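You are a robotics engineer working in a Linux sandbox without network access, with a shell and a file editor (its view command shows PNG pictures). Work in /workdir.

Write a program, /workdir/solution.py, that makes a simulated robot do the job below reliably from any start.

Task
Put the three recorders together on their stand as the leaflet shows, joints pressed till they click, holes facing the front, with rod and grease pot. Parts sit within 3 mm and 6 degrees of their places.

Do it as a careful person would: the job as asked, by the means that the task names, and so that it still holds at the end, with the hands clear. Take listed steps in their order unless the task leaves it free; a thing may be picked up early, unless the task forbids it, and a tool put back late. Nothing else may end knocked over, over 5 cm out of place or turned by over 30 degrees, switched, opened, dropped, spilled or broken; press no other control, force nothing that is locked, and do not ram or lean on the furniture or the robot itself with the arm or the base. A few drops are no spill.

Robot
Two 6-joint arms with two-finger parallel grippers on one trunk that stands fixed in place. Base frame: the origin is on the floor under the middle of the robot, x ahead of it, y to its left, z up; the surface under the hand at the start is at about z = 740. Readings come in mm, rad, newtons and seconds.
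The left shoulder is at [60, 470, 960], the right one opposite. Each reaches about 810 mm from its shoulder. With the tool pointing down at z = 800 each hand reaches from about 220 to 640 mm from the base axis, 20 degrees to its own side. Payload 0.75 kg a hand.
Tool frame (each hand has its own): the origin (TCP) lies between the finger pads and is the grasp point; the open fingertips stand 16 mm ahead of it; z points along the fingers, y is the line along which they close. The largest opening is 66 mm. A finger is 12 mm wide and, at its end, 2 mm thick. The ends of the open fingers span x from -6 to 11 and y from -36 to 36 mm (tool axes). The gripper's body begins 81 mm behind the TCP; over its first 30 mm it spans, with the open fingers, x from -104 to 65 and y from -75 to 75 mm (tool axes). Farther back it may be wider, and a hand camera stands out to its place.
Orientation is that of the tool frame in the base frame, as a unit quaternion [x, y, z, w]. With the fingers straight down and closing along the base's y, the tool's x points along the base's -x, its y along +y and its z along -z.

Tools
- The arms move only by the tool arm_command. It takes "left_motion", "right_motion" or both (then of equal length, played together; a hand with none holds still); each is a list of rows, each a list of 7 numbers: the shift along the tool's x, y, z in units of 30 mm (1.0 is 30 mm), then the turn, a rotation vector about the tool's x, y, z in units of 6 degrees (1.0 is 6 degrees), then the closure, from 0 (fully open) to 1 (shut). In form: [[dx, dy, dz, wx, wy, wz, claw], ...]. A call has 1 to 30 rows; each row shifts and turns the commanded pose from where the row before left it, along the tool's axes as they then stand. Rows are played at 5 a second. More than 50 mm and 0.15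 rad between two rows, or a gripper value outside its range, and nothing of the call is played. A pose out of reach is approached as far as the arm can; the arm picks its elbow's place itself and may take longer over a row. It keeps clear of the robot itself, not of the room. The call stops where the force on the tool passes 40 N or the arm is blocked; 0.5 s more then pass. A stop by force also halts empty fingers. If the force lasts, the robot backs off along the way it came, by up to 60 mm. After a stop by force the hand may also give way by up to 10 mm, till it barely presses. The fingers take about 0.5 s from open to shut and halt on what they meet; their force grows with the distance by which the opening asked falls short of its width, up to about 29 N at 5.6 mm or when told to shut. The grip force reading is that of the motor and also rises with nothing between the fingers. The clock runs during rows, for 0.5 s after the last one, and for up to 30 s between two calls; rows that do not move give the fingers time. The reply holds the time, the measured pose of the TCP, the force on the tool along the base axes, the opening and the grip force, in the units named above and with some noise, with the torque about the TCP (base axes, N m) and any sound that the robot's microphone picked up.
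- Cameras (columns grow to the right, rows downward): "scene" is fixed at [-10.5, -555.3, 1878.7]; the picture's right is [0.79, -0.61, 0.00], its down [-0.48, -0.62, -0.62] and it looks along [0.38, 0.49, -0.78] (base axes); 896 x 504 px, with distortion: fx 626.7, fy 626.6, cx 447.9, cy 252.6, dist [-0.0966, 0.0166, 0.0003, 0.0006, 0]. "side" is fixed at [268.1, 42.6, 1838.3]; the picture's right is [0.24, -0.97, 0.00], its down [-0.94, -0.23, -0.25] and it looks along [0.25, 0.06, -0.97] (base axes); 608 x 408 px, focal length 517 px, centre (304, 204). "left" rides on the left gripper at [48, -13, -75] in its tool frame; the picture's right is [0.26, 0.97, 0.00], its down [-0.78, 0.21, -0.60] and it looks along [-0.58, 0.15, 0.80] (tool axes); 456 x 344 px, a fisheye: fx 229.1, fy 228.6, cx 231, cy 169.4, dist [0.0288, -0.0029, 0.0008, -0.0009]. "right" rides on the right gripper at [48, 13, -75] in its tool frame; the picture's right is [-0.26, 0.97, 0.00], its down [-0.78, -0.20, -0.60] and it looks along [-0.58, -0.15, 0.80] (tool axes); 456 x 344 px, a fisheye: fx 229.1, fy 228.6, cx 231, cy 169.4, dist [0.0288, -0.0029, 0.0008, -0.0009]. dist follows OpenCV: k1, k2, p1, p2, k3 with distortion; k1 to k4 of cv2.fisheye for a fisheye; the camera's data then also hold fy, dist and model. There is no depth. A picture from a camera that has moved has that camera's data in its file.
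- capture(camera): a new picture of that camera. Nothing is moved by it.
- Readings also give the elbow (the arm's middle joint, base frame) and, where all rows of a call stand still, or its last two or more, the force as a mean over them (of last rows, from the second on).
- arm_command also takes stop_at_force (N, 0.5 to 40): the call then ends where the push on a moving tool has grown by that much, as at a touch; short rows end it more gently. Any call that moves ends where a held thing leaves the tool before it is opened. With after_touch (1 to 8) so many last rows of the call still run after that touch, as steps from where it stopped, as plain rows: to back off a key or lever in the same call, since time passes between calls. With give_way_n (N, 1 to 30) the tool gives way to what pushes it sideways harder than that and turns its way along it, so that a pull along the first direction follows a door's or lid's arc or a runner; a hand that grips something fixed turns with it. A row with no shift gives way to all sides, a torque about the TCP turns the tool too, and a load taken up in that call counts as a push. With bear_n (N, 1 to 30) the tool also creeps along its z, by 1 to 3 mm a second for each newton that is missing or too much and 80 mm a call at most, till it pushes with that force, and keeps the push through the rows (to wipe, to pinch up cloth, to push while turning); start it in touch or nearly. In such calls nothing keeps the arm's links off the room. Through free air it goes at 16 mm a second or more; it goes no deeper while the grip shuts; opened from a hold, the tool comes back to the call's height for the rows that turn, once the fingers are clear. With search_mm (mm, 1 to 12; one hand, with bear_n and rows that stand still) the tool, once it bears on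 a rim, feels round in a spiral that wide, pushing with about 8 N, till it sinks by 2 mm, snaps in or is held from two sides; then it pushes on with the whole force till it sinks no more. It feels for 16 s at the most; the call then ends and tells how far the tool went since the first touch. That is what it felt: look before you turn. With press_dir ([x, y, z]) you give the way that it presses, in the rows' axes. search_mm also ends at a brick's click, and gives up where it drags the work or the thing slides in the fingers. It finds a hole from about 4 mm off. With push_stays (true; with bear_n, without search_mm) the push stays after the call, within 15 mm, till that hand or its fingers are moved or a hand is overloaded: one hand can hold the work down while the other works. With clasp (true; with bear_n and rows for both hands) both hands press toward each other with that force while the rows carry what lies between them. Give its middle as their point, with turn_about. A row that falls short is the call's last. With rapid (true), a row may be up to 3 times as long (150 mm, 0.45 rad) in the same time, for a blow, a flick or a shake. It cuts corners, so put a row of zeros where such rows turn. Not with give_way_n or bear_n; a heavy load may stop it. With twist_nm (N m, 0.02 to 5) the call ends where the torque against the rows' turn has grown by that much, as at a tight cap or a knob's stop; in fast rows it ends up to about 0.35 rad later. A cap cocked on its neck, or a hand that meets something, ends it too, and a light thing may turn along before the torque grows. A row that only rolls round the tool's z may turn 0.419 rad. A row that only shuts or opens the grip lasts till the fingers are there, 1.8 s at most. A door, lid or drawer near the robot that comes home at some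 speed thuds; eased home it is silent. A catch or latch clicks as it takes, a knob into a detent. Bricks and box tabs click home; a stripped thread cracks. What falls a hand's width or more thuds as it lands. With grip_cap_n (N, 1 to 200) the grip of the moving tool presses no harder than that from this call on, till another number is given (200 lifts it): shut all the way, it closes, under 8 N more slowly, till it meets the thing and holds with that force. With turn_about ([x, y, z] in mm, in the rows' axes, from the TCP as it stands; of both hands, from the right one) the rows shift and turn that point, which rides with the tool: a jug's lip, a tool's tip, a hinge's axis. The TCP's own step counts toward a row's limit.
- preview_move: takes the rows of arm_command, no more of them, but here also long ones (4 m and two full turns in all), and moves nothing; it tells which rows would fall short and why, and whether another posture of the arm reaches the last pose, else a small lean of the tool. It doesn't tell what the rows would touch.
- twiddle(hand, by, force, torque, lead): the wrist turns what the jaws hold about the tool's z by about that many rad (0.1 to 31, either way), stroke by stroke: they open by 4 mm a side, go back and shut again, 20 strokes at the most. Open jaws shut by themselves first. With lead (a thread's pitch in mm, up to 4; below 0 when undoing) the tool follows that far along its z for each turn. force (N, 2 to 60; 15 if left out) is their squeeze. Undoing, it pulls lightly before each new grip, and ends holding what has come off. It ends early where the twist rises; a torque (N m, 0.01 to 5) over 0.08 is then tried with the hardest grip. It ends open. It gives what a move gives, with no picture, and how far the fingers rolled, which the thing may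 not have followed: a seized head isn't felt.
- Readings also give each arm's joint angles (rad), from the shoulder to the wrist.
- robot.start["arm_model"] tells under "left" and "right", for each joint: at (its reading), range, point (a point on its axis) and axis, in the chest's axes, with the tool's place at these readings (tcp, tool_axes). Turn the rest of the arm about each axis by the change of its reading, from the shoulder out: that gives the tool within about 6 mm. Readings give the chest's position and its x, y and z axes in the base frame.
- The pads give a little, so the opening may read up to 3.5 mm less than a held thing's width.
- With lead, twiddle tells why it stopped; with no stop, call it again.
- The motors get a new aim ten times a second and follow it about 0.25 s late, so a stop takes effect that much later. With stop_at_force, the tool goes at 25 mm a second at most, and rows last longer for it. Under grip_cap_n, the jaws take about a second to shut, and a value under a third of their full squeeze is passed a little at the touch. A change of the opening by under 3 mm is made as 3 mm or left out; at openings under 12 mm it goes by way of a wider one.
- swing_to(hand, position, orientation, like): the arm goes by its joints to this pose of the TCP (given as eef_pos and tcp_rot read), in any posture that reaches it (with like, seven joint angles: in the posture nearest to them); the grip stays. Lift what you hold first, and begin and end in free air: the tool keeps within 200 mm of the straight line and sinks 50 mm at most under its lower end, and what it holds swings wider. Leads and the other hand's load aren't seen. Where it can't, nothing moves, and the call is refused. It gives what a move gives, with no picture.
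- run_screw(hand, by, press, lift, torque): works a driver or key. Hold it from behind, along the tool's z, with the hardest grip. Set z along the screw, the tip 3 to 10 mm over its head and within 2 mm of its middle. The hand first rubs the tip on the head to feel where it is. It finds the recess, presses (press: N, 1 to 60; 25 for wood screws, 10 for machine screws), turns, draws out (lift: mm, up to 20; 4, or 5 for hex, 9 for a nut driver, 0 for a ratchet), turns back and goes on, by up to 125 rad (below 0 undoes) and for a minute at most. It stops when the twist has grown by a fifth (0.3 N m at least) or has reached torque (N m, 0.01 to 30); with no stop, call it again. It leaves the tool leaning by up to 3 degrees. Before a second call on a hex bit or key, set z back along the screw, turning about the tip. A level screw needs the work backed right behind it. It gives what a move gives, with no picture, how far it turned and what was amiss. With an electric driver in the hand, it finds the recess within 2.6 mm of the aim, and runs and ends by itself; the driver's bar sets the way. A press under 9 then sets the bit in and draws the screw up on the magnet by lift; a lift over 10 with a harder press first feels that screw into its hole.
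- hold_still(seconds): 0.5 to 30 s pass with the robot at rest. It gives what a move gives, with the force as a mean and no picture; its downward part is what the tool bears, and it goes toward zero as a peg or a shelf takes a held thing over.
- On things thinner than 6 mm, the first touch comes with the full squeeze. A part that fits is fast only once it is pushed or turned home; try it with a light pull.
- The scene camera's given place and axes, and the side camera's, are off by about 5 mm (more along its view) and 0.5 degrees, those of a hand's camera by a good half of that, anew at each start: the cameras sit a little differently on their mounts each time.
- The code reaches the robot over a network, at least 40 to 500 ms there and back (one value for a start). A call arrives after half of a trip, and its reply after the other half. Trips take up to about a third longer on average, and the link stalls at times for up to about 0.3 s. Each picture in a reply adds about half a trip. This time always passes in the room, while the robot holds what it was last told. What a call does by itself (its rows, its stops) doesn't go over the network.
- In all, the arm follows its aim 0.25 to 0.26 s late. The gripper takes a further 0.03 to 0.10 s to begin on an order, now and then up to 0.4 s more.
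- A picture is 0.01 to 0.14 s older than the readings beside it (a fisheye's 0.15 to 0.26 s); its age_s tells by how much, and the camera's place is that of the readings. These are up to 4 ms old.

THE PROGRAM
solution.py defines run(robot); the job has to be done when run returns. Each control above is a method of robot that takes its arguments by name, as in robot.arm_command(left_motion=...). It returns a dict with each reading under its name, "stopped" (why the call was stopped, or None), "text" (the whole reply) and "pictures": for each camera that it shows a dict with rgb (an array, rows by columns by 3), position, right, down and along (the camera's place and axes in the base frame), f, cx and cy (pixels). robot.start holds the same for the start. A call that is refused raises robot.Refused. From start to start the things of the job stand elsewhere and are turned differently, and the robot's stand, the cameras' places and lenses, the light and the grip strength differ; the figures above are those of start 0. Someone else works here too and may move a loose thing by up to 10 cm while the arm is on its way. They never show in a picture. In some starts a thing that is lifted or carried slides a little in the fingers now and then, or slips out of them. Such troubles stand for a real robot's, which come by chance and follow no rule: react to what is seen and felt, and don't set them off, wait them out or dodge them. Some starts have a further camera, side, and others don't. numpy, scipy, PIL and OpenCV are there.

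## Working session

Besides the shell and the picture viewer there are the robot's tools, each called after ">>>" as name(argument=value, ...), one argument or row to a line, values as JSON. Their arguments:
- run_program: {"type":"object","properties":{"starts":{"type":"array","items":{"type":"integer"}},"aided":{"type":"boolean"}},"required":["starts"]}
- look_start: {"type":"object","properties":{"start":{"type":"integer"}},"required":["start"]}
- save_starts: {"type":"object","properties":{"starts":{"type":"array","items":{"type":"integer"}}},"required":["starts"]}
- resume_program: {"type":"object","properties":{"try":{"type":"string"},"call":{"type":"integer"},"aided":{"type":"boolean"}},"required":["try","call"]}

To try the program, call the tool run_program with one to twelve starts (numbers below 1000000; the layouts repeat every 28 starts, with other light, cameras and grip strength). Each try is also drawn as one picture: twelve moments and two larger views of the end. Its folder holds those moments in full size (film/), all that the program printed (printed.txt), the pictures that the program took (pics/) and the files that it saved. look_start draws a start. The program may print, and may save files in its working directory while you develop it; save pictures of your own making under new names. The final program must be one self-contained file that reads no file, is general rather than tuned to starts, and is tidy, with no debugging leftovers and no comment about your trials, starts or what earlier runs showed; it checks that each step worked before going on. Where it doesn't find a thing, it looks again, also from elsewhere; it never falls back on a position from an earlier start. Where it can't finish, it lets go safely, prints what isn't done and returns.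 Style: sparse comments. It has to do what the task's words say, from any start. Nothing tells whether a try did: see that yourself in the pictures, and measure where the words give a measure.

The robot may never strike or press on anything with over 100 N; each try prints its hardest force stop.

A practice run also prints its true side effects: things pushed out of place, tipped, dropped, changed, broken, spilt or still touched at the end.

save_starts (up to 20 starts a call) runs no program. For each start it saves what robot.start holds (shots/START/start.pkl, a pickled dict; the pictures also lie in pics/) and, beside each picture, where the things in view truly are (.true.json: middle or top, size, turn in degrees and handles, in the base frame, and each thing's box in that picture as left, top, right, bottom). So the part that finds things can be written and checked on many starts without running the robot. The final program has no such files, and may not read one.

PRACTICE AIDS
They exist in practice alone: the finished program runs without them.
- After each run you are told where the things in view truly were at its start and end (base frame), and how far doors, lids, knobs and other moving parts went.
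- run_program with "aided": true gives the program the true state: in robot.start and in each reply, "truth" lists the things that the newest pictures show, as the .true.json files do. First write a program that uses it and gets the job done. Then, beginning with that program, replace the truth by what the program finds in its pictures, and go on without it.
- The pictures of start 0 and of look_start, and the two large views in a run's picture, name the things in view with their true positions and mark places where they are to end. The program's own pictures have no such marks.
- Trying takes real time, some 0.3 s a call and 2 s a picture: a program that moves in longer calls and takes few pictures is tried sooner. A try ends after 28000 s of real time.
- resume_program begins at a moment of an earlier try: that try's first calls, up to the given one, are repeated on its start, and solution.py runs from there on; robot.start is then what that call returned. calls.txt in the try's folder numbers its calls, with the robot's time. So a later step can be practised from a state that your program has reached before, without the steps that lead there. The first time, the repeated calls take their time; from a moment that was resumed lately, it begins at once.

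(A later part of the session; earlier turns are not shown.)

```bash
cd /workdir; sed -n 1,330p src/k_job.py
```

```text
from j_watch import *

# ---------------------------------------------------------------- the job

SIZES = ("black", "cream", "brown")
JOINED = ("middle", "head")
FIRM = 33.0
ROUGHLY = 15 * DEG
UNREAD = 45.0
ORDER = [c + " foot" for c in SIZES] + ["pot"] + [c + " middle" for c in SIZES] + ["rod"] + [c + " head" for c in SIZES]


class Job(Watch):

    def __init__(self, robot):
        super().__init__(robot)
        self.grasps, self.tried, self.blind, self.done, self.silent = {}, [], [], [], []
        self.facing, self.handicap = dict.fromkeys(SIZES, 0.0), 0.0

    def seat(self, thing):
        """What thing goes on, its place there, and how deep it enters."""
        stand = self.stand.pose
        if thing.kind == "foot":
            return self.stand, stand @ shift(PEGS[thing.colour][0], 0, STAND_TOP), PEGS[thing.colour][2] - STAND_TOP
        if thing.kind == "pot":
            return self.stand, stand @ shift(*RING, STAND_TOP), 6.0
        if thing.kind == "rod":
            return self.stand, stand @ shift(*SOCKET, STAND_TOP), 38.0
        parts = self.built(thing.colour)[:JOINED.index(thing.kind) + 1]
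        below, depth = parts[-1], (LOW_TENON if thing.kind == "middle" else TOP_TENON) * SCALES[thing.colour][0]
        return below, pose(stand[:3, :3] @ spin(2, self.askew(parts).mean()), apply(below.pose, EZ * (below.length - depth))), depth

    def placings(self, arm, thing):
        """The cost of setting thing on its seat with each of its grasps."""
        grasps = self.grasps[thing]
        _, place, depth = self.seat(thing)
        angles = (0, 5 * DEG, 10 * DEG) if thing.kind == "pot" else (0,)
        cost = np.min([berths(self.world, arm, thing, place @ turn(2, a), grasps, depth + 20)[0] for a in angles], 0) + grasps.cost
        cost = cost + UNREAD * self.count(self.blind, arm, thing)
        if thing.kind == "head":
            return cost + UNREAD * hidden(self.world, arm, thing, grasps.poses)
        if thing.kind == "foot":
            return np.minimum(cost, grasps.any_way_round(cost) + 4)
        return cost if thing.colour in SIZES else grasps.any_way_round(cost)

    def count(self, record, arm, thing):
        """How often each of a thing's grasps, whichever way round, is on record."""
        grasps = self.grasps[thing]
        return np.array([record.count((thing, arm, *kind)) for kind in zip(grasps.height, grasps.tilt)])

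    def best(self, cost, n):
        order = np.argsort(cost + self.rng.uniform(0, 1.0, len(cost)))[:n]
        return order[np.isfinite(cost[order])]

    def exchange(self, thing, giver, holds, hold_cost, cost):
        """The best hand-over from one of holds to a grasp of the other hand: (cost, hold, grasp, postures)."""
        grasps = self.grasps[thing]
        i, j = (a.ravel() for a in np.meshgrid(self.best(hold_cost, 30), self.best(cost, 2400 // min(len(holds), 30))))
        if len(i):
            total = hold_cost[i] + cost[j] + crowding(holds[i], grasps.poses[j], grasps.opening)
            for k in self.best(total, 8):
                extra, q = meeting(self.world, thing, {giver.name: holds[i[k]], self.other(giver).name: grasps.poses[j[k]]}, self.rng)
                if q:
                    return total[k] + extra, i[k], j[k], q
        return np.inf, None, None, None

    def choose_pick(self, thing):
        """The best way to pick up thing, for setting it on its seat or passing it on: arm, grasp, and posture before it."""
        grasps, ways, picks, postures = self.grasps[thing], [], {}, {}
        placing = {arm: self.placings(arm, thing) for arm in self.arms.values()}
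        for arm in self.arms.values():
            cost, postures[arm] = berths(self.world, arm, thing, thing.pose, grasps)
            cost = cost + self.rng.uniform(0, 0.3, len(cost)) + self.count(self.tried, arm, thing)
            direct, picks[arm] = cost + placing[arm], cost + grasps.cost
            ways += [(direct.min(), arm, direct.argmin()), (picks[arm].min() + 40, arm, picks[arm].argmin())]
        for arm, cost in picks.items():
            if thing.stands and thing.pose[2, 2] > 0.9:
                for k in self.best(np.where(cost == grasps.any_way_round(cost), cost, np.inf), 12):
                    if min(way[0] for way in ways) > cost[k] + 7:
                        ways.append((cost[k] + 5 + self.stopover(arm, thing, grasps.poses[k])[0], arm, k))
            elif min(way[0] for way in ways) > 5:
                total, k, _, _ = self.exchange(thing, arm, grasps.poses, cost, placing[self.other(arm)])
                ways.append((total + 4, arm, k))
        trace("ways", *[f"{w[1].name[0]} {w[0]:.1f}" for w in ways])
        cost, arm, k = min(ways, key=lambda way: way[0])
        if not np.isfinite(cost):
            raise Trouble(f"no hand can reach the {thing.name}")
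        return arm, k, postures[arm][0, k]

    def hold(self, arm, thing):
        """Note that thing now sits between the arm's fingers."""
        L = inv(arm.pose) @ thing.pose
        axis = L[:3, 2]
        pinch = L[:3, 3] - axis * (L[:3, 3] @ axis) if abs(axis[2]) < 0.9 else L[:3, 3] - axis * L[2, 3] / axis[2]
        R = rot(np.cross(axis, unit(axis * (1, 0, 1))))
        roll = self.world.doubt(thing, arm, thing.pose)[5, 5]
        self.world.put(thing, arm, pose(R, pinch * (1, 0, 1) - R @ pinch) @ L, np.r_[np.zeros(5), np.sqrt(roll)])
        arm.load, arm.span, self.handicap = thing, arm.gap, 0.0
        self.unsettle(thing, 1.0)

    def close_in(self, arm, thing, grasps, k, before):
        """Bring the open fingers round thing, and shut them."""
        expected = thing.pose
        self.tried.append((thing, arm, grasps.height[k], grasps.tilt[k]))
        self.go(arm, before)
        self.grip(arm, grasps.opening)
        for back in (BACK_OFF - 8, 0):
            self.look(arm.name)
            change = gap_between(expected, thing.pose) / spread(15, 20) if thing.known else np.ones(6)
            if np.abs(change).max() >= 1 or thing.doubted or thing.parent and thing.parent.solids and thing.parent.doubted:
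                raise Trouble(f"the {thing.name} is not where it was")
            T = thing.pose @ grasps.poses[k]
            if back:
                self.settle(arm, T @ shift(z=-back), within=1.5, tries=2)
        if self.glide(arm, T, 0.4):
            self.glide(arm, arm.pose @ shift(z=-BACK_OFF))
            raise Trouble(f"the hand met something at the {thing.name}")
        self.settle(arm, T)
        self.grip(arm, 0)
        width = girth(thing, grasps.height[k])
        trace("took", thing.name, arm.name, "h %.0f tilt %.0f gap %.1f of %.1f" % (grasps.height[k], grasps.tilt[k], arm.gap, width))
        if not max(width - 7, 0.25 * width) < arm.gap < width + 3:
            self.let_go(arm, thing)
            self.world.loosen(thing, spread(3, 1))
            raise Trouble(f"the fingers missed the {thing.name}")

    def let_go(self, arm, thing):
        arm.load = None
        self.grip(arm, self.grasps[thing].opening)
        self.glide(arm, arm.pose @ shift(z=-BACK_OFF), 0.5)
        self.grip(arm, OPENING)

    def pick(self, thing):
        if thing.parent is None and thing.home is None or thing.fallen:
            self.overlook(thing.middle)
            self.review()
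            if thing.colour in SIZES and thing.pose[2, 2] > 0.9:
                self.gauge(thing, 3 * DEG)
        self.review()
        self.world.loosen(thing, spread(0.5, 0.2))
        self.grasps[thing] = Grasps(thing)
        arm, k, before = self.choose_pick(thing)
        self.close_in(arm, thing, self.grasps[thing], k, before)
        thing.home = thing.pose
        self.hold(arm, thing)
        self.glide(arm, moved(arm.pose, EZ * 45), 0.4)
        self.look(arm.name)

    def hand_over(self, thing, k, q):
        giver = thing.parent
        taker = self.other(giver)
        self.go(giver, q[giver.name][0])
        self.unsettle(thing, 1.0)
        self.look(giver.name)
        self.close_in(taker, thing, self.grasps[thing], k, q[taker.name][1])
        self.hold(taker, thing)
        self.let_go(giver, thing)
        self.look(giver.name)
        self.look(taker.name)

    def drop_offs(self, arm, thing, G, places, rise=45):
        """The cost of setting a thing, held by the grasp G, at each of the places, and the postures above them."""
        cost, q = berths(self.world, arm, thing, places, self.grasps[thing], rise, G[None])
        return cost, q[-1]

    def approach(self, thing):
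        """The best way to set thing on its seat from the present grasp: cost, turn about the seat and posture above it."""
        _, place, depth = self.seat(thing)
        angles = wrap(np.arange(1 if thing.kind in JOINED else 72) * 5 * DEG)
        cost, above = self.drop_offs(thing.parent, thing, inv(thing.local), place @ turn(2, angles), depth + 14)
        if thing.kind == "foot":
            cost = cost + 3 * (angles != 0) + np.abs(angles) / 2
        k = cost.argmin()
        return cost[k], turn(2, angles[k]), above[k]

    def regrasp(self, thing, urge):
        """Pass thing to the other hand, over the table if it can stand, unless its grasp will do. Returns whether it was passed."""
        giver, direct = thing.parent, self.approach(thing)[0] + self.handicap
        if direct < 7 + urge:
            return False
        if thing.stands:
            cost, place, above = self.stopover(giver, thing, inv(thing.local))
            trace("relay", thing.name, "direct %.1f over %.1f" % (direct, cost))
            if np.isfinite(direct) and direct < cost + 2 + urge:
                return False
            if np.isfinite(cost):
                self.set_down(thing, place, above)
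                return True
        cost, _, k, q = self.exchange(thing, giver, inv(thing.local)[None], np.zeros(1), self.placings(self.other(giver), thing))
        trace("regrasp", thing.name, "direct %.1f over %.1f" % (direct, cost))
        if direct < min(cost, 25) + 4 + urge:
            return False
        if q is None:
            k, q = self.detour(thing)
        if q is None:
            self.put_back(thing)
        else:
            self.hand_over(thing, k, q)
        return True

    def detour(self, thing):
        """A hand-over after which the giver can take thing back by a better grasp: the grasp and the postures."""
        grasps, giver, held = self.grasps[thing], thing.parent, inv(thing.local)[None]
        placing = self.placings(giver, thing)
        cost = grasps.cost + crowding(np.repeat(held, len(placing), 0), grasps.poses, grasps.opening)
        back, some = self.best(placing, 20), self.best(cost + self.rng.uniform(0, 4, len(cost)), 400)
        if not (len(back) and len(some)):
            return None, None
        i, j = (a.ravel() for a in np.meshgrid(back, some))
        onward = np.full(len(cost), np.inf)
        onward[some] = (placing[i] + 2 * crowding(grasps.poses[i], grasps.poses[j], grasps.opening)).reshape(len(some), -1).min(1)
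        for _ in range(8):
            _, _, k, q = self.exchange(thing, giver, held, np.zeros(1), grasps.cost + onward)
            if q is None or self.exchange(thing, self.other(giver), grasps.poses[k][None], np.zeros(1), placing)[3]:
                return k, q
            onward[k] = np.inf
        return None, None

    def free_places(self, arm, thing, G, resting):
        """Places for a thing to rest on the table like this: costs, places and postures above them."""
        x, y, yaw, roll = self.rng.uniform((290, -400, -np.pi, -np.pi), (680, 600, np.pi, np.pi), (3000, 4)).T
        places = flat(x, y, TABLE_Z, yaw) @ resting @ turn(2, roll)
        free = clearance(places, load_balls(thing, np.eye(4)), Room(self.world, arm, alone=True).scene, floor=False)
        places, free = places[free > 20], free[free > 20]
        cost, above = self.drop_offs(arm, thing, G, places)
        return cost + 3 * short_of(free, FAR, 20), places, above

    def stopover(self, arm, thing, G):
        """Where to stand a thing so that a hand can take it on by a better grasp: cost, place and posture above it."""
        (cost, places, above), ways = self.free_places(arm, thing, G, np.eye(4)), []
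        for taker in self.arms.values():
            onward = self.placings(taker, thing)
            reach = np.linalg.norm(places[:, :3, 3] - taker.chain.base[:3, 3], axis=1)
            for k in self.best(cost + np.maximum(reach - 620, 0) / 15, 10) if np.isfinite(onward.min()) else ():
                ways.append((cost[k] + (berths(self.world, taker, thing, places[k], self.grasps[thing])[0] + onward).min(), k))
        total, k = min(ways, default=(np.inf, None))
        return (total, places[k], above[k]) if ways else (total, None, None)

    def put_back(self, thing):
        """Put a held thing where it came from, or else on a free spot of the table."""
        arm, G = thing.parent, inv(thing.local)
        cost, above = self.drop_offs(arm, thing, G, thing.home[None])
        ways = [(cost, thing.home[None], above)]
        lying = [shift(0, -thing.length / 2, z) @ LYING for z in (thing.radius, 15, 20) if z >= thing.radius]
        for resting in [np.eye(4)] * thing.stands + lying + [np.eye(4)] * (thing.kind == "head"):
            ways.append(self.free_places(arm, thing, G, resting))
        for cost, places, above in ways:
            for k in self.best(cost, 1):
                thing.fallen = True
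                return self.set_down(thing, places[k], above[k])
        raise Trouble(f"no place to put down the {thing.name}")

    def set_down(self, thing, place, above):
        arm = thing.parent
        self.go(arm, above)
        self.unsettle(thing, 1.0)
        self.look(arm.name)
        self.glide(arm, moved(place, 6 * EZ) @ inv(thing.local), 0.3)
        self.settle(arm, moved(place, 3 * EZ) @ inv(thing.local), within=1.5, tries=2)
        self.glide(arm, moved(place, -1 * EZ) @ inv(thing.local), 0.15)
        doubt = spread((2, 2, 0.1), (0.1, 0.1, 5)) if place[2, 2] > 0.99 else spread(3, 3)
        self.world.put(thing, None, pose(place[:3, :3], (*thing.pose[:2, 3], place[2, 3])), doubt)
        self.let_go(arm, thing)
        self.look(arm.name)

    def observe(self, thing, base, point):
        """Have the free hand look at point, where thing is about to meet base."""
        arm = self.other(thing.parent)
        prior = self.world.doubt(thing, base, pose(p=point))[:2, :2]
        cost, q, C = viewpoints(self.world, arm, point, (110, 330), (5, 45), 22, self.rng, 2000, above=(0, 22))
        if not len(q):
            return
        sight = point - C[:, :3, 3]
        distance = np.linalg.norm(sight, axis=1)
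        across = unit(np.cross(sight, EZ))[:, :2] / (0.15 + distance / 500)[:, None]
        left = np.trace(np.linalg.inv(np.linalg.inv(prior) + across[:, :, None] * across[:, None]), axis1=1, axis2=2)
        score = 6 * np.sqrt(left / np.trace(prior)) + 0.3 * cost + distance / 150 + 0.3 * np.abs(q - arm.q).max(1)
        points = point + np.array([(x, y, z) for x, y in ((6, 0), (-6, 0), (0, 6), (0, -6)) for z in (-30, -12, 10, 25, 50)])
        order = np.argsort(score)[:40]
        score = [score[k] - 5 * in_sight(self.world, arm, q[k], points, thing.radius + 12).mean() for k in order]
        self.peek([(arm, q[k]) for k in order[np.argsort(score)]])

    def line_up(self, thing):
        """Bring thing just above its seat. Returns its place."""
        arm, expected = thing.parent, self.stand.pose
        _, around, above = self.approach(thing)

        def check():
            if self.stand.doubted or np.abs(gap_between(expected, self.stand.pose) / spread(8, 5)).max() > 1:
                raise Trouble("the stand is not where it was")

        self.go(arm, above)
        self.unsettle(thing, 1.5)
        self.world.loosen(self.seat(thing)[0], spread((0.3, 0.3, 0), 0))
        self.look(arm.name)
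        check()
        if thing.kind in JOINED or thing.kind == "foot" and thing.belief is None and around[0, 0] == 1:
            self.gauge(thing, 1.4 * DEG)
            for enough in (1.7, 2.5, 2.5) if thing.kind in JOINED else ():
                if self.roll_doubt(thing) > enough * DEG:
                    self.show(thing)
                    if self.roll_doubt(thing) > 3 * DEG and not self.handicap:
                        self.handicap = UNREAD
                        self.blind.append(next(grasp for grasp in self.tried[::-1] if grasp[1] is arm))
                        raise Trouble(f"the front of the {thing.name} can't be seen in this grasp")
                    self.go(arm, above)
                    self.unsettle(thing, 1.5, roll=0.3)
                    self.look(arm.name)
            check()
            if thing.belief is not None or abs(yaw_of(inv(self.seat(thing)[1]) @ thing.pose)) > 25 * DEG:
                raise Trouble(f"the {thing.name} faces another way")
        roll_doubt = self.roll_doubt(thing)
        for k in range(5):
            base, place, depth = self.seat(thing)
            self.settle(arm, place @ around @ shift(z=depth + 10) @ inv(thing.local), thing.local[:3, 3], within=2.5)
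            mouth = apply(place, EZ * (depth + 3))
            doubt = np.sqrt(np.linalg.eigvalsh(self.world.doubt(thing, base, pose(p=mouth))[:2, :2]))
            trace("doubt", doubt, "roll %.1f" % (self.roll_doubt(thing) / DEG))
            if k and doubt[1] < 0.5 or k == 4:
                break
            self.observe(thing, base, mouth)
            check()
            if thing.kind in JOINED and self.roll_doubt(thing) > roll_doubt + 1.5 * DEG:
                raise Trouble(f"the {thing.name} slid in the fingers")
        return place @ around

    def insert(self, thing):
        arm, place = thing.parent, self.line_up(thing)
        depth = self.seat(thing)[2]
```

```bash
cd /workdir; sed -n 330,560p src/k_job.py; cat src/dev.py
```

```text
        def at(z):
            return place @ shift(z=z) @ inv(thing.local)

        def height():
            return apply(inv(place), thing.pose[:3, 3])[2]

        self.heard.clear()
        for k in range(16):
            x, y, z = apply(inv(place), thing.pose[:3, 3])
            trace("creep %.1f %.1f %.1f" % (x, y, z - depth), self.reply[arm.name + "_force"])
            lower = z - 3
            if z < depth + 4.5:
                if np.hypot(x, y) < 0.5 + 0.04 * k:
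                    break
                lower = z - 0.7 if z > depth + 1.8 else depth + 7
            self.play(arm, self.postures(arm, at(lower)[None])[1:])
        self.glide(arm, at(max(depth - 6, 0)), 0.15)
        trace("entered %.1f of %.1f" % (height(), depth), apply(inv(place), thing.pose[:3, 3])[:2], self.reply[arm.name + "_force"])
        if thing.kind in JOINED:
            if depth > 13 and height() < depth - 3:
                self.glide(arm, at(5), 0.15)
            entered = self.press(arm, at(0), 2.5, depth - 3) > 12 and height() < depth - 3 or self.clicked
        else:
            if height() > depth - 3:
                self.bear(arm, at(height()), 3)
            if height() < depth - 3:
                self.glide(arm, at(-0.5), 0.25)
                for _ in range(2):
                    if height() > 1.0:
                        self.bear(arm, at(height() - 1), 2)
            trace("lowered %.1f" % height(), self.reply[arm.name + "_force"])
            entered = height() < 3
        self.relax(arm)
        entered |= height() < 1.5
        if not entered:
            self.glide(arm, moved(arm.pose, EZ * (depth + 14 - height())), 0.25)
            self.unsettle(thing, 2.0)
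            raise Trouble(f"the {thing.name} did not go in")
        self.seated(thing, self.clicked or thing.kind not in JOINED)
        self.let_go(arm, thing)
        self.look(arm.name)

    @property
    def clicked(self):
        return "snap" in str(self.heard)

    def press(self, arm, T, give, rim=np.inf):
        """Push ever harder towards the tool pose T, until a click, a firm stop or a slide past T. Returns the greatest force."""
        hardest = 0.0
        for k in range(18):
            above = arm.pose[2, 3] - T[2, 3]
            if self.clicked or hardest > FIRM or above < -give or k > 3 and above > rim:
                break
            self.bear(arm, moved(T, EZ * above), 3)
            hardest = max(hardest, self.reply.get(arm.name + "_mean force", EZ)[2])
        trace("pressed", k, self.heard, hardest, "%.1f" % above)
        return hardest

    def seated(self, thing, home):
        base, place, _ = self.seat(thing)
        roll = np.sqrt(self.world.doubt(thing, self.stand, thing.pose)[5, 5] + (2 * DEG) ** 2)
        local = flat(*apply(inv(base.pose), place[:3, 3] + EZ * (0 if home else 3)), yaw_of(inv(base.pose) @ thing.pose))
        doubt = spread((0.6, 0.6, 0.2) if base is self.stand else 0.2, 0.3) if home else spread((0.4, 0.4, 1), 2)
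        self.world.put(thing, base, local, np.r_[doubt[:5], roll])
        self.world.loosen(self.stand, spread((0.3, 0.3, 0), (0, 0, 0.1)))
        if base is not self.stand:
            self.world.loosen(self.things[thing.colour + " foot"], spread((0.5, 0.5, 0), (0.3, 0.3, 2)))
        if home:
            self.done.append(thing)

    def choose_turn(self, parts, choices, by):
        """The best way for a free hand to take one of the choices (part: grasps) and turn it: cost, arm, part, grasp, posture."""
        ways = []
        for arm in self.free_arms():
            for part, grasps in choices.items():
                cost, q = turnings(self.world, arm, parts, part, grasps, by)
                ways += [(cost[k], arm, part, k, q[k]) for k in self.best(cost, 1)]
        if not ways:
            return np.inf, None, None, None, None
        return min(ways, key=lambda way: way[0])

    def drive_home(self, thing):
        """Take a joint that has not clicked yet above a shoulder, where the fingers can't slide far, and press again."""
        spots = [(thing.length - 2, 0)] if thing.kind == "middle" else [(s * thing.length, c) for s, c in ((0.33, 0), (0.22, 1), (0.91, 2))]
        grasps = Grasps(thing, spots)
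        _, arm, _, k, before = self.choose_turn(self.built(thing.colour), {thing: grasps}, 0)
        if arm is None:
            raise Trouble(f"no hand can press the {thing.name}")
        self.heard.clear()
        self.close_in(arm, thing, grasps, k, before)
        place = self.seat(thing)[1]
        try:
            firm = self.press(arm, place @ turn(2, yaw_of(inv(place) @ thing.pose)) @ grasps.poses[k], 14) > FIRM
            if firm and not self.clicked:
                self.silent.append(thing)
            self.seated(thing, self.clicked or self.silent.count(thing) > 1)
            self.relax(arm)
        finally:
            self.let_go(arm, thing)
        self.look(arm.name)

    def swivel(self, parts, by):
        """Turn what stands on a peg, as far towards by as a hand can in one go."""
        for by in [by / n for n in (1, 2, 4) if n == 1 or abs(by / n) > 10 * DEG]:
            cost, arm, part, k, q = self.choose_turn(parts, {part: self.grasps[part] for part in parts}, by)
            if cost < 9:
                break
        trace("swivel", part and part.name, "by %.1f cost %.1f" % (by / DEG, cost))
        if arm is None:
            raise Trouble(f"no hand can turn the {parts[0].name}")
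        self.close_in(arm, part, self.grasps[part], k, q)
        before, axis = arm.pose, pose(p=parts[0].pose[:3, 3])
        poses = axis @ turn(2, np.linspace(0, by, int(abs(by) / 0.05) + 2)) @ inv(axis) @ before
        try:
            self.follow(arm, self.postures(arm, poses), 0.4)
            self.settle(arm, poses[-1], within=0.5, tries=2)
        finally:
            turned = yaw_of(arm.pose @ inv(before))
            trace("turned %.1f" % (turned / DEG))
            parts[0].local = parts[0].local @ turn(2, turned)
            self.world.loosen(parts[0], spread((0.6, 0.6, 0), (0.1, 0.1, 6 if len(parts) == 1 else 1.5)))
            self.let_go(arm, part)
        self.look(arm.name)

    def askew(self, parts):
        """How far each of a recorder's parts is turned from the front."""
        return yaw_of(inv(self.stand.pose) @ parts[0].pose) + np.array([yaw_of(inv(parts[0].pose) @ part.pose) for part in parts])

    def plain_side(self, parts):
        """The turn that brings a recorder's holes to where a camera can get close to them, as near the front as may be."""
        liking = 1 / (1 + (wrap(ROLLS + self.askew(parts)[-1]) / (100 * DEG)) ** 2)
        views = self.sights(parts[-1], liking, np.pi)
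        return views[0][3] if views and abs(views[0][3]) > 20 * DEG else 60 * DEG

    def trim(self, colour):
        """Turn a whole recorder until its holes face the front, an unfinished one until they are read. Returns whether it was turned."""
        parts = self.built(colour)
        self.world.loosen(parts[0], spread((0.3, 0.3, 0), (0, 0, 8)))
        for k in range(12):
            try:
                self.review()
                for part in sorted(parts, key=lambda part: part.kind != "middle"):
                    self.gauge(part, (1.2 if part is parts[-1] else 1.6) * DEG)
                off = self.askew(parts)
                trace("askew", colour, off / DEG, self.facing[colour] / DEG, [round(self.roll_doubt(p) / DEG, 1) for p in parts])
                if self.roll_doubt(parts[-1]) > (2.2 + 0.2 * k) * DEG:
                    by = self.plain_side(parts)
                    self.facing[colour] = off[-1] + by
                elif len(parts) < 3:
                    by = wrap(self.facing[colour] - off[-1])
                    if abs(by) < ROUGHLY:
                        return k > 0
                else:
                    by = -(off.max() + off.min()) / 2
                    if abs(by) < min(1.2 + 0.2 * k, 2) * DEG or np.abs(off).max() < 2.8 * DEG:
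                        return k > 0
                self.swivel(parts, by)
            except Trouble as trouble:
                print(trouble)
        return True

    def install(self, thing):
        for attempt in range(12):
            try:
                self.review()
                if thing.within(self.stand):
                    self.drive_home(thing)
                else:
                    if thing.parent not in self.arms.values():
                        self.pick(thing)
                    if not self.regrasp(thing, 2 * attempt):
                        self.insert(thing)
            except Trouble as trouble:
                print(trouble)
            if thing in self.done:
                return
        raise Trouble(f"gave up on the {thing.name}")

    def assemble(self):
        for name in ORDER:
            thing = self.things[name]
            if thing not in self.done:
                if thing.kind in JOINED:
                    self.trim(thing.colour)
                self.install(thing)
                if thing.kind in ("foot", "head") and (thing.belief is not None or abs(self.askew([thing])[0]) > ROUGHLY):
                    self.trim(thing.colour)
                self.checkpoint(name)
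        for _ in range(3):
            if not any([self.trim(colour) for colour in SIZES]):
                break

    def withdraw(self):
        """Put down what the hands still hold, and take them clear."""
        for arm in self.arms.values():
            try:
                if arm.load is not None:
                    self.put_back(arm.load)
            except Trouble as trouble:
                print(trouble)
        for arm in list(self.arms.values()) * 2:
            try:
                self.park(arm)
            except Trouble as trouble:
                print(trouble)

    def report(self):
        left = [name for name in ORDER if self.things[name] not in self.done]
        crooked = [t.name for t in self.done if t.colour in SIZES and (t.belief is not None or abs(self.askew([t])[0]) > 6 * DEG)]
        silent = [t.name for t in self.done if self.silent.count(t) > 1]
        if silent:
            print("Pressed firmly, but no click heard:", ", ".join(silent))
        if left:
            print("Not in place:", ", ".join(left))
        if crooked:
            print("Holes not facing the front:", ", ".join(crooked))
        if not (left or crooked or silent):
            print("All three recorders, the rod and the pot are in place.")


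def run(robot):
    job = Job(robot)
    try:
        job.survey()
        job.assemble()
    except Exception as error:
        print("Stopped:", error)
    job.withdraw()
    job.report()
"""Development helpers: not part of the final program."""
from h_motion import *
import pickle,time,sys; sys.path.insert(0,"/workdir")
np.set_printoptions(precision=2,suppress=True,linewidth=170)
NAMES={'recorder stand':'stand','long felted rest':'long rest','short felted rest':'short rest','cork grease pot':'pot','cleaning rod':'rod','recorder leaflet':'leaflet'}
def short(n): return NAMES.get(n,n.replace(' joint',''))
def truths(lst): return {short(t['name']):t for t in lst or []}
def seed(W,T,s=1.0):
    T=dict(T)
    for r,(size,things) in RESTS.items():
        for n,(x,y,*_) in things.items():
            if r not in T and n in T: T[r]=dict(yaw=T[n]['yaw'],centre=np.array(T[n]['centre'])-spin(2,T[n]['yaw']*DEG)@(x,y,0))
    T.setdefault('leaflet',dict(centre=(795,190,0),yaw=-90))
    for n,th in W.things.items():
        if n in T and (n in('stand','pot','leaflet') or 'rest' in n or 'foot' in n):
            t=T[n]; W.put(th,None,flat(t['centre'][0],t['centre'][1],740,t['yaw']*DEG),spread((s,s,0.05),(0.02,0.02,s/2)))
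    for r,(size,things) in RESTS.items():
        for n,(x,y,*_) in things.items():
            th=W.things[n]; W.put(th,W.things[r],pose(spin(0,-np.pi/2),(x,y-th.length/2,CRADLE_Z)),spread((0.3,0.3,0.7),(0.2,0.2,1)))
def overlay(W,view,scale=2,spacing=2,gain=1.0,robot=False):
    C=W.cameras[view.camera].pose; scene=W.scene(view.camera)
    E=Edges(view,C,scene,range(len(W.placed())),spacing)
    im=cv2.resize(np.clip(view.rgb*gain,0,255).astype(np.uint8),None,fx=scale,fy=scale,interpolation=cv2.INTER_CUBIC)
    for p in (E.pixels+0.5)*scale-0.5: im[int(round(p[1])),int(round(p[0]))]=(0,255,0)
    if robot:
        for solids,T in scene[len(W.placed()):]:
            for s in solids:
                P=apply(T,s.outline((C[:3,3]-T[:3,3])@T[:3,:3],2/view.lens.f[0])[0]); P=P[(P-C[:3,3])@C[:3,2]>5]
                px=view.project(C,P); px=px[view.inside(px)]
                for p in (px+0.5)*scale-0.5: im[int(round(p[1])),int(round(p[0]))]=(255,0,255)
    return im
def look_pose(target,az,el,dist,up=True):
    d=-(heading(az)*np.cos(el)+EZ*np.sin(el))
    cam=np.array(target)-d*dist
    u=unit(EZ-d*d[2])*(1 if up else -1)
    a=np.arctan2(48,91)
    z=d*np.cos(a)+u*np.sin(a); x=u*np.cos(a)-d*np.sin(a)
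    return tool_pose(cam,z,x)@shift(-48,0,75)
class Spy:
    """wraps the robot, logs all calls"""
    def __init__(self,robot):
        self.r=robot; self.start=robot.start; self.Refused=robot.Refused; self.log=[]; self.n=0; self.truth=truths(robot.start.get('truth'))
    def __getattr__(self,name):
        def f(**kw):
            r=getattr(self.r,name)(**kw); self.n+=1
            self.truth.update(truths(r.get('truth')))
            self.last=r; self.log.append((name,kw,{k:v for k,v in r.items() if k not in('pictures','truth')})); return r
        return f
    def save(self): pickle.dump(dict(start=self.start,log=self.log),open('log.pkl','wb'))
from k_job import *
from mont import montage
import gzip,traceback
import k_job,j_watch
def tprint(*w): print(*w); trace('!!',*w)
k_job.print=j_watch.print=tprint
class DevJob(Job):
    """Job with truth comparison, picture overlays and checkpoints"""
    def __init__(self,robot):
        super().__init__(Spy(robot)); self.base=0
    def look(self,camera):
        W=self.world; reps=[]; fit=W.fit
        W.fit=lambda *a: (reps.append(fit(*a)),reps[-1])[1]
        try: super().look(camera)
        finally: del W.fit
        seen=[t for t,(k,f) in reps[0].items() if f>=0.35 and k>=12]
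        v=self.view; rep=reps[0]; n=self.base+self.robot.n
        cv2.imwrite('ov_%04d_%s.jpg'%(n,camera),overlay(W,v,2 if camera in HANDS else 1,3)[...,::-1],[1,85])
        T=truths(self.robot.last.get('truth'))
        held=[a.load for a in self.arms.values() if a.load]
        with open('looks.pkl','ab') as f: pickle.dump(dict(n=n,camera=camera,picture=self.robot.last['pictures'][camera],C=W.cameras[camera].pose,
            poses={t.name:t.pose for t in W.placed()},robot=[T for _,T in W.scene(camera)[len(W.placed()):]],truth=T,held=[t.name for t in held],seen=[t.name for t in seen]),f)
        trace('#%d %s'%(n,camera),' '.join('%s:%d/%.1f'%(t.name,k,f) for t,(k,f) in rep.items() if f<0.35 and k>20 or t in held),*[self.err(t,T) for t in held])
        return seen
    drops={}; shows=(); weak=(); noways=0
    def travel(self,arm,goal,path=None):
        try: super().travel(arm,goal,path); self.noways=0
        except NoWay:
            self.noways+=1; self.goal=goal; trace('NOWAY',arm.name,np.round(arm.q,2),np.round(goal,2),Room(self.world,arm).clear(np.array([arm.q,goal])))
            self.checkpoint('noway%d'%(self.base+self.robot.n))
            if self.noways>14: raise RuntimeError('stuck')
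            raise
    def pick(self,thing):
        super().pick(thing)
        how=self.drops.pop(thing.name,None); arm=thing.parent
        if how:
            if how=='carry':
                goal=self.free_places(arm,thing,inv(thing.local),shift(z=90)@pose(thing.pose[:3,:3]))
                k=np.argmin(goal[0]+np.linalg.norm(goal[1][:,:3,3]-thing.pose[:3,3],axis=1)/50); self.go(arm,goal[2][k])
            trace('DROP',thing.name,np.round(thing.middle)); self.grip(arm,min(arm.gap+14,66)); self.glide(arm,arm.pose@shift(z=-30)); self.grip(arm,0)
    def gauge(self,thing,within):
        if thing.name in self.shows and thing.parent in self.arms.values():
            self.shows=[n for n in self.shows if n!=thing.name]; self.unsettle(thing,1); return
        return super().gauge(thing,within)
    def press(self,arm,T,give,rim=np.inf):
        weak=arm.load is not None and arm.load.name in self.weak
        k_job.FIRM=12.1 if weak else 33.0
        try: return super().press(arm,T,give,rim)
        finally: k_job.FIRM=33.0
    def err(self,t,T=None):
        T=T if T is not None else self.robot.truth
        if t.name not in T or not t.known: return '-'
        tilt=np.arccos(np.clip(t.pose[2,2],-1,1))/DEG
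        g=self.stand.middle-self.robot.truth['stand']['centre'] if self.stand.known and 'stand' in self.robot.truth and t is not self.stand else 0
        return '[%s %s tilt %.1f/%s yaw %.1f/%s]'%(t.name,np.round(t.middle-T[t.name]['centre']-g,1),tilt,T[t.name].get('tilt'),yaw_of(t.pose)/DEG,T[t.name].get('yaw'))
    def checkpoint(self,tag):
        r=self.robot; n=self.base+r.n; self.robot=None; b=self.base; self.base=n; v=self.view; self.view=None; rp=self.reply; self.reply={}
        pickle.dump(self,open('cp_%s.pkl'%tag.replace(' ','_'),'wb')); self.robot=r; self.base=b; self.view=v; self.reply=rp
        trace('== checkpoint',tag,'call',n,'clock',self.reply['clock'],'cpu %.0f'%time.process_time(),self.err(self.stand),*[self.err(t) for t in self.done if t.colour==tag.split()[0]])
def resume(robot,path):
    J=pickle.load(open(path,'rb')); J.robot=Spy(robot); J.reply=robot.start; J.world.note(robot.start); return J
import os
def start_number(): return int(os.getcwd().split('start')[-1])
def full(robot,path=None,stop=None,**tests):
    J=resume(robot,path) if path else DevJob(robot); vars(J).update(tests)
    if stop: k_job.ORDER=ORDER[:ORDER.index(stop)+1]
    try:
        try:
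            if not path: J.survey(); J.checkpoint('survey')
            J.assemble()
        except Trouble as e: tprint(e)
        J.withdraw(); J.report()
    except Exception: traceback.print_exc(file=sys.stdout); trace(traceback.format_exc())
    finally: J.robot.save()
def looks(path):
    with open(path+'/looks.pkl','rb') as f:
        while True:
            try: yield pickle.load(f)
            except EOFError: return
```

```bash
cd /workdir; ls runs/029_start60; wc -l runs/029_start60/*.txt; tail -15 runs/029_start60/calls.txt 2>/dev/null| cut -c1-300; ls runs/029_start60/pics | tail -8; cat runs/029_start60/printed.txt | uniq -c | tail -20; cat st.py; cat sim.py
```

```text
pics
printed.txt
solution.py
112 runs/029_start60/printed.txt
985_right.json
985_right.png
989_right.json
989_right.png
994_left.json
994_left.png
996_left.json
996_left.png
      1 the right hand can't follow a straight line there
    110 no clear way for the left arm
      1 Holes not facing the front: black middle, black head
import sys,json; sys.path.insert(0,'src')
from dev import *
J=pickle.load(open('runs/021_start4/cp_brown_head.pkl','rb')); W=J.world; L,R=W.arms['left'],W.arms['right']
print('stand',W.things['stand'].middle,yaw_of(W.things['stand'].pose)/DEG,[(t.name,np.round(t.middle)) for t in W.placed() if t.kind in('head','rod','leaflet')])
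def post(arm,n):
    j=json.load(open(f'runs/029_start60/pics/{n}_{arm.name}.json')); return arm.nominal.inverse(picture_pose(j)@inv(W.mounts[arm.name]))
side=-1; R.q=R.nominal.inverse(tool_pose((190, side * 250, 1090), -EZ, -heading(-side * 0.9)))[0]; R.read=R.nominal.forward(R.q); R.refresh(); L.gap=R.gap=66
park=L.nominal.inverse(tool_pose((190, 250, 1090), -EZ, -heading(-0.9)))[0]
if __name__=='__main__':
  room=Room(W,L)
  for n in (1034,1043,1045,1047,1049,1051):
    for q in post(L,n):
        c=room.clear(q[None])[0]
        if c>-30:
            _,fore,wrist,tool=L.chain.links(q)
            t0=time.time(); p=[room.route(q,park,np.random.default_rng(s)) is not None for s in range(2)]
            print(n,np.round(q,2),'clear %.0f'%c,'elbow',np.round(fore[:3,3]),'wrist',np.round(wrist[:3,3]),'tcp',np.round(tool[:3,3]),p,'%.1f s'%(time.time()-t0))
"""Kinematic dry run of the planning on saved layouts."""
from feas import *
import h_motion,i_plan,j_watch
out=[]
def note(*w): out.append(' '.join(str(x) for x in w))
for m in (k_job,j_watch,h_motion): m.trace=note
k_job.print=j_watch.print=lambda *w: note('!!',*w)
class Sim(Job):
    focus=None; between=None
    def put_q(self,arm,q):
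        arm.q=np.array(q); arm.read=arm.nominal.forward(arm.q); arm.refresh()
    def follow(self,arm,path,pace=1): self.put_q(arm,path[-1]); self.moves+=1
    def play(self,arm,postures,swing=False): self.put_q(arm,postures[-1])
    def bear(self,arm,T,more): pass
    def relax(self,arm): pass
    def press(self,arm,T,give,rim=0): self.glide(arm,T); self.heard.append('snap'); return 20
    def grip(self,arm,gap): arm.gap=gap if gap else self.between; arm.closure=1-gap/66
    def close_in(self,arm,thing,grasps,k,before):
        self.between=girth(thing,grasps.height[k])-3; super().close_in(arm,thing,grasps,k,before)
    def hold(self,arm,thing):
        super().hold(arm,thing); r=self.noise
        thing.local=twist(r.normal(size=6)*spread((1.3,0,1.3),(0,1.5,0)))@thing.local@turn(2,r.normal()*6*DEG*(thing.kind in JOINED))
    def look(self,camera):
        if self.focus and out[-1].startswith('face') and float(out[-1].split("'")[1])<(0.65 if self.focus=='black foot' else 0.3): self.focus=None
        t=camera in HANDS and self.arms[camera].load
        if t and t.kind in JOINED and not self.focus:
            px=match_marks(View(camera,self.robot.start['pictures'][camera]),self.world.cameras[camera].pose,self.world.scene(camera),t)[1]
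            if px[87:94].min()>150: self.focus=t.name; out.append('own'); self.look(camera); self.focus=None; return
        self.looks+=1; P=self.world.P; keep={t.at.stop-1:P[t.at.stop-1,t.at.stop-1] for t in self.things.values() if t.colour in SIZES and t.name!=self.focus}
        if self.focus:
            t=self.things[self.focus]
            if t.within(self.stand): keep={k:v for k,v in keep.items() if not any(p.at.stop-1==k and t.within(p) for p in self.things.values())}
        P[:]=np.eye(len(P))*1e-9
        for k,v in keep.items(): P[k,k]=v
        return set(self.things.values())
    def face_round(self,v): pass
    def seated(self,thing,home):
        if thing.kind in JOINED and self.roll_doubt(thing)>2*DEG: note('!! BLIND',thing.name)
        super().seated(thing,home)
    def checkpoint(self,name): note('==',name)
def dry(s,seedno=0):
    J0,T=layout(s); J=Sim(J0.robot); J.world=J0.world; J.things,J.arms,J.stand=J0.things,J0.arms,J0.stand
    J.rng=np.random.default_rng(seedno); J.noise=np.random.default_rng(seedno+100); J.moves=J.looks=0
    for a in J.arms.values(): a.trim=np.eye(4); J.put_q(a,a.q)
    if seedno: J.stand.local=J.stand.local@flat(*J.noise.normal(0,(3,3,0,DEG)))
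    out.clear(); t0=time.process_time()
    try:
        for a in J.arms.values(): J.park(a)
        J.assemble()
    except Trouble as e: note('!!',e)
    J.withdraw(); J.report()
    open('v/sim_%d.txt'%s,'w').write('\n'.join(out)+'\n')
    takes=[];cur=0
    for l in out:
        if l.startswith('took'): cur+=1
        if l.startswith('=='): takes.append(cur); cur=0
    print(s,'yaw %4.0f'%(yaw_of(J.stand.pose)/DEG),''.join(map(str,takes)),cur,'shows',sum(l.startswith('show') for l in out),'looks',J.looks,'cpu %.0f'%(time.process_time()-t0),[l[3:] for l in out if l.startswith('!!') and 'All three' not in l][:6],flush=True)
if __name__=='__main__':
    for a in sys.argv[1:]: dry(*map(int,a.split(':')))
```

```bash
cd /workdir; cat src/e_world.py src/b_kin.py
```

```text
from d_parts import *

# ---------------------------------------------------------------- what the robot believes

def spread(shifts, turns):
    """Standard deviations of a pose, from mm and degrees."""
    return np.r_[np.broadcast_to(shifts, 3), np.broadcast_to(turns, 3) * DEG]


OFFSETS = np.array([1.0, 0.4, 0.4, 2.5, 2.0, 1.5]) * DEG
BASE = spread((5, 4, 2), (0.3, 0.3, 0.01))
PLAY = spread(0.35, 0.08)
MISFIT = np.diag(np.r_[spread(0.15, 0.1), 0.4] ** 2)


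class Node:
    """A thing or a camera, posed in its parent (the room if there is none). Its error is six numbers of the state."""

    size = 6

    def __init__(self, name, solids=()):
        self.name, self.solids = name, solids
        self.colour, self.kind = name.split()[0], name.split()[-1]
        self.parent, self.local, self.at = None, None, None
        if solids:
            corners = np.concatenate([s.corners for s in solids])
            self.centre = (corners.min(0) + corners.max(0)) / 2
            self.reach = np.linalg.norm(corners - self.centre, axis=1).max()
            self.length, self.radius = corners[:, 2].max(), corners[:, 0].max()
            self.stands = self.kind not in ("middle", "head", "rod")
            self.last, self.fallen, self.doubted = None, False, False
            self.belief, self.misses, self.home = None, 0, None

    @property
    def pose(self):
        return self.local if self.parent is None else self.parent.pose @ self.local

    @property
    def middle(self):
        return apply(self.pose, self.centre)

    @property
    def known(self):
        return self.local is not None and (self.parent is None or self.parent.known)

    def within(self, other):
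        return self is other or self.parent is not None and self.parent.within(other)

    def relative(self, ancestor):
        return np.eye(4) if self is ancestor else self.parent.relative(ancestor) @ self.local

    def jacobian(self, n):
        J = np.zeros((6, n)) if self.parent is None else self.parent.jacobian(n)
        J[:, self.at] = adjoint(self.pose)
        return J

    def nudge(self, x):
        self.local = self.local @ twist(x)


class Arm(Node):
    """An arm's readings, corrected by joint offsets, the place of its base and some play."""

    size = 18

    def __init__(self, start, hand):
        super().__init__(hand)
        self.chain, self.nominal = Chain(start, hand), Chain(start, hand)
        self.play, self.trim = np.zeros(6), np.eye(4)
        self.load, self.span, self.closure = None, 0.0, 0.0
        self.lean = np.zeros(6)
        self.note(start)

    def note(self, reply):
        self.q = np.array(reply[self.name + "_joint angles"])[JOINTS]
        self.gap = reply[self.name + "_finger_gap"]
        self.read = pose(Rotation.from_quat(reply[self.name + "_tcp_rot"]).as_matrix(), reply[self.name + "_eef_pos"])
        self.refresh()

    def refresh(self):
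        self.local = self.chain.forward(self.q) @ inv(self.nominal.forward(self.q)) @ self.read @ self.trim @ twist(self.play)

    def jacobian(self, n):
        J = np.zeros((6, n))
        J[:, self.at] = np.c_[self.chain.jacobian(self.q, np.zeros(3)), adjoint(self.chain.base), adjoint(self.local)]
        return J

    def nudge(self, x):
        self.chain.offset = self.chain.offset + x[:6]
        self.chain.base = self.chain.base @ twist(x[6:12])
        self.play = self.play + x[12:]
        self.refresh()

    def scene(self, q=None):
        upper, fore, _, tool = self.chain.links(self.q if q is None else q)
        tool = self.local if q is None else tool
        fingers = [(solids, tool @ shift(y=side * self.gap / 2)) for side, solids in FINGERS.items()]
        return fingers + [(PALM, tool), (FOREARM, fore), (UPPER_ARM, upper)]


class World:
    """A Kalman filter over the calibration of arms and cameras and the poses of all things."""

    def __init__(self, start):
        self.arms = {hand: Arm(start, hand) for hand in HANDS}
        self.cameras = {name: Node(name) for name in start["pictures"]}
        self.things = {name: Node(name, solids) for name, solids in shapes().items()}
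        self.nodes = [*self.arms.values(), *self.cameras.values(), *self.things.values()]
        self.n = 0
        for node in self.nodes:
            node.at = slice(self.n, self.n + node.size)
            self.n += node.size
        self.P = np.zeros((self.n, self.n))
        self.mounts = {}
        for arm in self.arms.values():
            self.P[arm.at, arm.at] = np.diag(np.r_[OFFSETS, BASE, PLAY] ** 2)
        for name, camera in self.cameras.items():
            C = picture_pose(start["pictures"][name])
            if name in HANDS:
                self.mounts[name] = inv(self.arms[name].read) @ C
                self.put(camera, self.arms[name], self.mounts[name], spread(3, 0.4))
            else:
                self.put(camera, None, C, spread((5, 5, 9), 0.5))
        for rest, (_, cradled) in RESTS.items():
            for name, (x, y, *_) in cradled.items():
                lying = pose(spin(0, -np.pi / 2), (x, y - self.things[name].length / 2, CRADLE_Z))
                self.put(self.things[name], self.things[rest], lying, spread((0.3, 0.3, 0.7), (0.2, 0.2, 1)))

    def put(self, node, parent, local, doubt):
        """Forget where node was. doubt is a covariance or standard deviations in its own axes."""
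        node.parent, node.local = parent, local
        self.P[node.at] = self.P[:, node.at] = 0
        self.loosen(node, doubt)

    def loosen(self, node, doubt):
        self.P[node.at, node.at] += np.diag(doubt ** 2) if doubt.ndim == 1 else doubt

    def hand_on(self, node, parent):
        """Give node another parent where it stands."""
        F = np.eye(self.n)
        F[node.at] = adjoint(inv(node.pose)) @ (node.jacobian(self.n) - (parent.jacobian(self.n) if parent else 0))
        self.P = F @ self.P @ F.T
        node.parent, node.local = parent, inv(parent.pose) @ node.pose if parent else node.pose

    def reframe(self, thing, roll):
        """Turn a round thing's own axes; the thing stays as it is."""
        A = adjoint(turn(2, -roll))
        thing.local = thing.local @ turn(2, roll)
        self.P[thing.at] = A @ self.P[thing.at]
        self.P[:, thing.at] = self.P[:, thing.at] @ A.T

    def learn_roll(self, thing, camera, roll, noise):
        h = (adjoint(inv(thing.pose)) @ (thing.jacobian(self.n) - camera.jacobian(self.n)))[5]
        if roll ** 2 > 6 * (h @ self.P @ h + noise ** 2):
            self.loosen(thing, np.r_[np.zeros(5), roll])
        gain = self.P @ h / (h @ self.P @ h + noise ** 2)
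        self.P -= np.outer(gain, h @ self.P)
        self.nudge(gain * roll)

    def doubt(self, node, other, T):
        """Covariance of the motion of node against other, about and along the pose T."""
        A = adjoint(inv(T)) @ (node.jacobian(self.n) - other.jacobian(self.n))
        return A @ self.P @ A.T

    def note(self, reply):
        for arm in self.arms.values():
            before = arm.read
            arm.note(reply)
            step = np.abs(gap_between(before, arm.read) * (1, 1, 1, 150, 150, 150)).max()
            kept = np.exp(-step / 150)
            play = slice(arm.at.stop - 6, arm.at.stop)
            self.P[play] *= kept
            self.P[:, play] *= kept
            self.P[play, play] += np.diag((1 - kept ** 2) * PLAY ** 2)
            arm.play = arm.play * kept
            arm.refresh()

    def view(self, camera, picture):
        view = View(camera, picture)
        if camera in HANDS:
            arm = self.arms[camera]
            # A picture's pose is finer than the arm's own reading.
            arm.trim = inv(arm.read) @ view.read @ inv(self.mounts[camera])
            arm.refresh()
        return view

    def nudge(self, x):
        for node in self.nodes:
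            if node.local is not None:
                node.nudge(x[node.at])

    def placed(self):
        return [thing for thing in self.things.values() if thing.known]

    def scene(self, camera=None, without=None):
        scene = [(thing.solids, thing.pose) for thing in self.placed() if not thing.within(without)]
        scene.append((PLATFORM, np.eye(4)))
        for hand, arm in self.arms.items():
            scene += arm.scene()[:2 if hand == camera else None]
        return scene

    def leverage(self, view, C, camera, edges, things):
        """For each thing: its edges, how they move with it (or swell), and how it moves with the state."""
        pull = np.einsum("ni,nij->nj", edges.normals, edges.motion(view, C))
        for k in np.unique(edges.owner):
            i = np.flatnonzero(edges.owner == k)
            middle = things[k].middle
            J = np.c_[pull[i], np.cross(edges.points[i] - middle, pull[i]), edges.outward[i]]
            A = adjoint(pose(p=-middle)) @ (things[k].jacobian(self.n) - camera.jacobian(self.n))
            yield things[k], i, J, A

    def align(self, view, wanted):
        """Pull the state onto the edges in a picture, coarse to fine."""
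        things, camera = self.placed(), self.cameras[view.camera]
        total, information, support, width = np.zeros(self.n), np.zeros((self.n, self.n)), {}, None
        while width != 1.0:
            C = camera.pose
            edges = Edges(view, C, self.scene(view.camera), [k for k, t in enumerate(things) if t in wanted], 4.0)
            groups = [g for g in self.leverage(view, C, camera, edges, things) if len(g[1]) >= 5]
            if not groups:
                break
            gates = [np.sqrt(((J[:, :6] @ (A @ self.P @ A.T)) * J[:, :6]).sum(1)) for _, _, J, A in groups]
            widest = np.clip(1.3 * max(np.percentile(gate, 80) for gate in gates), 1.7, 22)
            width = widest if width is None else max(0.68 * width, 1.0)
            gates = [np.clip(1.3 * gate, 1.7, widest) * width / widest for gate in gates]
            shifts, likeness = edges.peaks(view, int(2.5 * width) + 2)
            x = np.zeros(self.n)
            for _ in range(3):
                information, pull = np.zeros((self.n, self.n)), np.zeros(self.n)
                for (thing, i, J, A), gate in zip(groups, gates):
                    gate = np.maximum(gate, 1.0)
                    near = likeness[i] * np.exp(-0.5 * ((shifts[i] - (J[:, :6] @ (A @ x))[:, None]) / gate[:, None]) ** 2)
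                    mass = near.sum(1)
                    weighted = J.T * (mass / (mass + 0.1) / gate ** 2)
                    H = weighted @ J
                    damp = np.linalg.inv(np.eye(7) + H @ MISFIT)
                    information += A.T @ (damp @ H)[:6, :6] @ A
                    pull += A.T @ (damp @ weighted @ ((near * shifts[i]).sum(1) / (mass + 1e-9)))[:6]
                    support[thing] = (len(i), (mass > 0.25).mean())
                x = np.linalg.solve(np.eye(self.n) + self.P @ information, self.P @ pull - total)
            self.nudge(x)
            total += x
        return total, information, support

    def rehearse(self, view, thing):
        """A thing's edge points in a picture and the share of them that is borne out, without learning from it."""
        states = [(node, dict(vars(node))) for node in self.nodes + [arm.chain for arm in self.arms.values()]]
        support = self.align(view, {thing})[2]
        for node, state in states:
            vars(node).update(state)
        return support.get(thing, (0, 0))

    def fit(self, view, wanted=None, enough=0.35):
        """Learn from a picture. Returns for each thing in view how many edge points it has and what share was seen."""
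        wanted, report = set(wanted or self.placed()), {}
        while True:
            total, information, support = self.align(view, wanted)
            report.update(support)
            absent = {thing for thing, (_, share) in support.items() if share < enough}
            if not absent:
                P = np.linalg.solve(np.eye(self.n) + self.P @ information, self.P)
                self.P = (P + P.T) / 2
                return report
            self.nudge(-total)
            wanted -= absent
from a_geom import *

# ---------------------------------------------------------------- kinematics

JOINTS = [0, 1, 3, 4, 5, 6]


class Chain:
    """Forward and inverse kinematics of one arm for arrays of postures, with its calibration."""

    def __init__(self, start, hand):
        model = start["arm_model"][hand]
        chest = pose(np.array(start["chest axes"], float).T, start["chest position"])
        points = apply(chest, np.array(model["point"])[JOINTS])
        self.sign = np.array([-1, 1, 1, -1, 1, -1.0]) if hand == "left" else np.ones(6)
        self.limits = np.array(model["range"])[JOINTS]
        self.base = pose(p=points[1])
        self.offset = np.zeros(6)
        self.upper = np.linalg.norm(points[2] - points[1])
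        self.fore = np.linalg.norm(points[4] - points[2])
        self.hand = np.linalg.norm(apply(chest, model["tcp"]) - points[4])
        d = points[2] - points[1]
        self.bend = np.arctan2(np.hypot(d[0], d[1]), d[2]) - model["at"][1]

    def links(self, q):
        """Poses of the upper arm, the forearm, the wrist and the tool, each with z along it."""
        a = np.moveaxis((q + self.offset) * self.sign, -1, 0)
        upper = self.base @ pose(spin(2, a[0]) @ spin(1, a[1] + self.bend))
        fore = upper @ pose(spin(1, a[2] - self.bend), EZ * self.upper)
        wrist = fore @ pose(spin(2, a[3]), EZ * self.fore)
        return upper, fore, wrist, wrist @ pose(spin(1, a[4]) @ spin(2, a[5])) @ shift(z=self.hand)

    def forward(self, q):
        return self.links(q)[3]

    def axes(self, q):
        """A point on each joint's axis, and its direction."""
        upper, fore, wrist, tool = self.links(q)
        points = [T[:3, 3] for T in (upper, upper, fore, wrist, wrist, wrist)]
        along = [self.base[:3, 2], upper[:3, 1], fore[:3, 1], fore[:3, 2], wrist[:3, 1], tool[:3, 2]]
        return np.array(points), np.array(along) * self.sign[:, None]

    def jacobian(self, q, about):
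        points, along = self.axes(q)
        return np.r_[np.cross(along, about - points).T, along.T]

    def weight(self, q):
        """Torque of the arm's own weight about each joint, in N m."""
        upper, fore, _, tool = self.links(q)
        masses = ((0.8, upper, (0, 0, 150), 2), (0.55, fore, (0, 0, 165), 4), (0.9, tool, (-12, 0, -115), 6))
        return sum(-0.00981 * mass * self.jacobian(q, apply(T, at))[2] * (np.arange(6) < n) for mass, T, at, n in masses)

    def inverse(self, T):
        """The two postures (elbow up, wrist bent either way) for each pose; nan where it is out of reach."""
        T = inv(self.base) @ T
        w = T[..., :3, 3] - T[..., :3, 2] * self.hand
        d = np.linalg.norm(w, axis=-1)
        d = np.where((d > 100) & (d < self.upper + self.fore - 0.01), d, np.nan)
        line = np.arctan2(np.hypot(w[..., 0], w[..., 1]), w[..., 2])
        a0 = np.arctan2(w[..., 1], w[..., 0])
        a1 = line - np.arccos((d * d + self.upper ** 2 - self.fore ** 2) / (2 * d * self.upper)) - self.bend
        a12 = line + np.arccos((d * d + self.fore ** 2 - self.upper ** 2) / (2 * d * self.fore))
        M = spin(1, -a12) @ spin(2, -a0) @ T[..., :3, :3]
        found = [np.stack([a0, a1, a12 - a1, np.arctan2(s * M[..., 1, 2], s * M[..., 0, 2]),
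                           s * np.arccos(np.clip(M[..., 2, 2], -1, 1)),
                           np.arctan2(s * M[..., 2, 1], -s * M[..., 2, 0])], -1) for s in (1, -1)]
        return np.array(found) * self.sign - self.offset

    def slack(self, q):
        """How far a posture is from the nearest end of a joint's range."""
        return np.nan_to_num(np.minimum(q - self.limits[:, 0], self.limits[:, 1] - q).min(-1), nan=-1.0)

    def nearest(self, T, q):
        a, b = self.inverse(T)
        return np.where((np.abs(a - q).sum(-1) < np.abs(b - q).sum(-1))[..., None], a, b)
```

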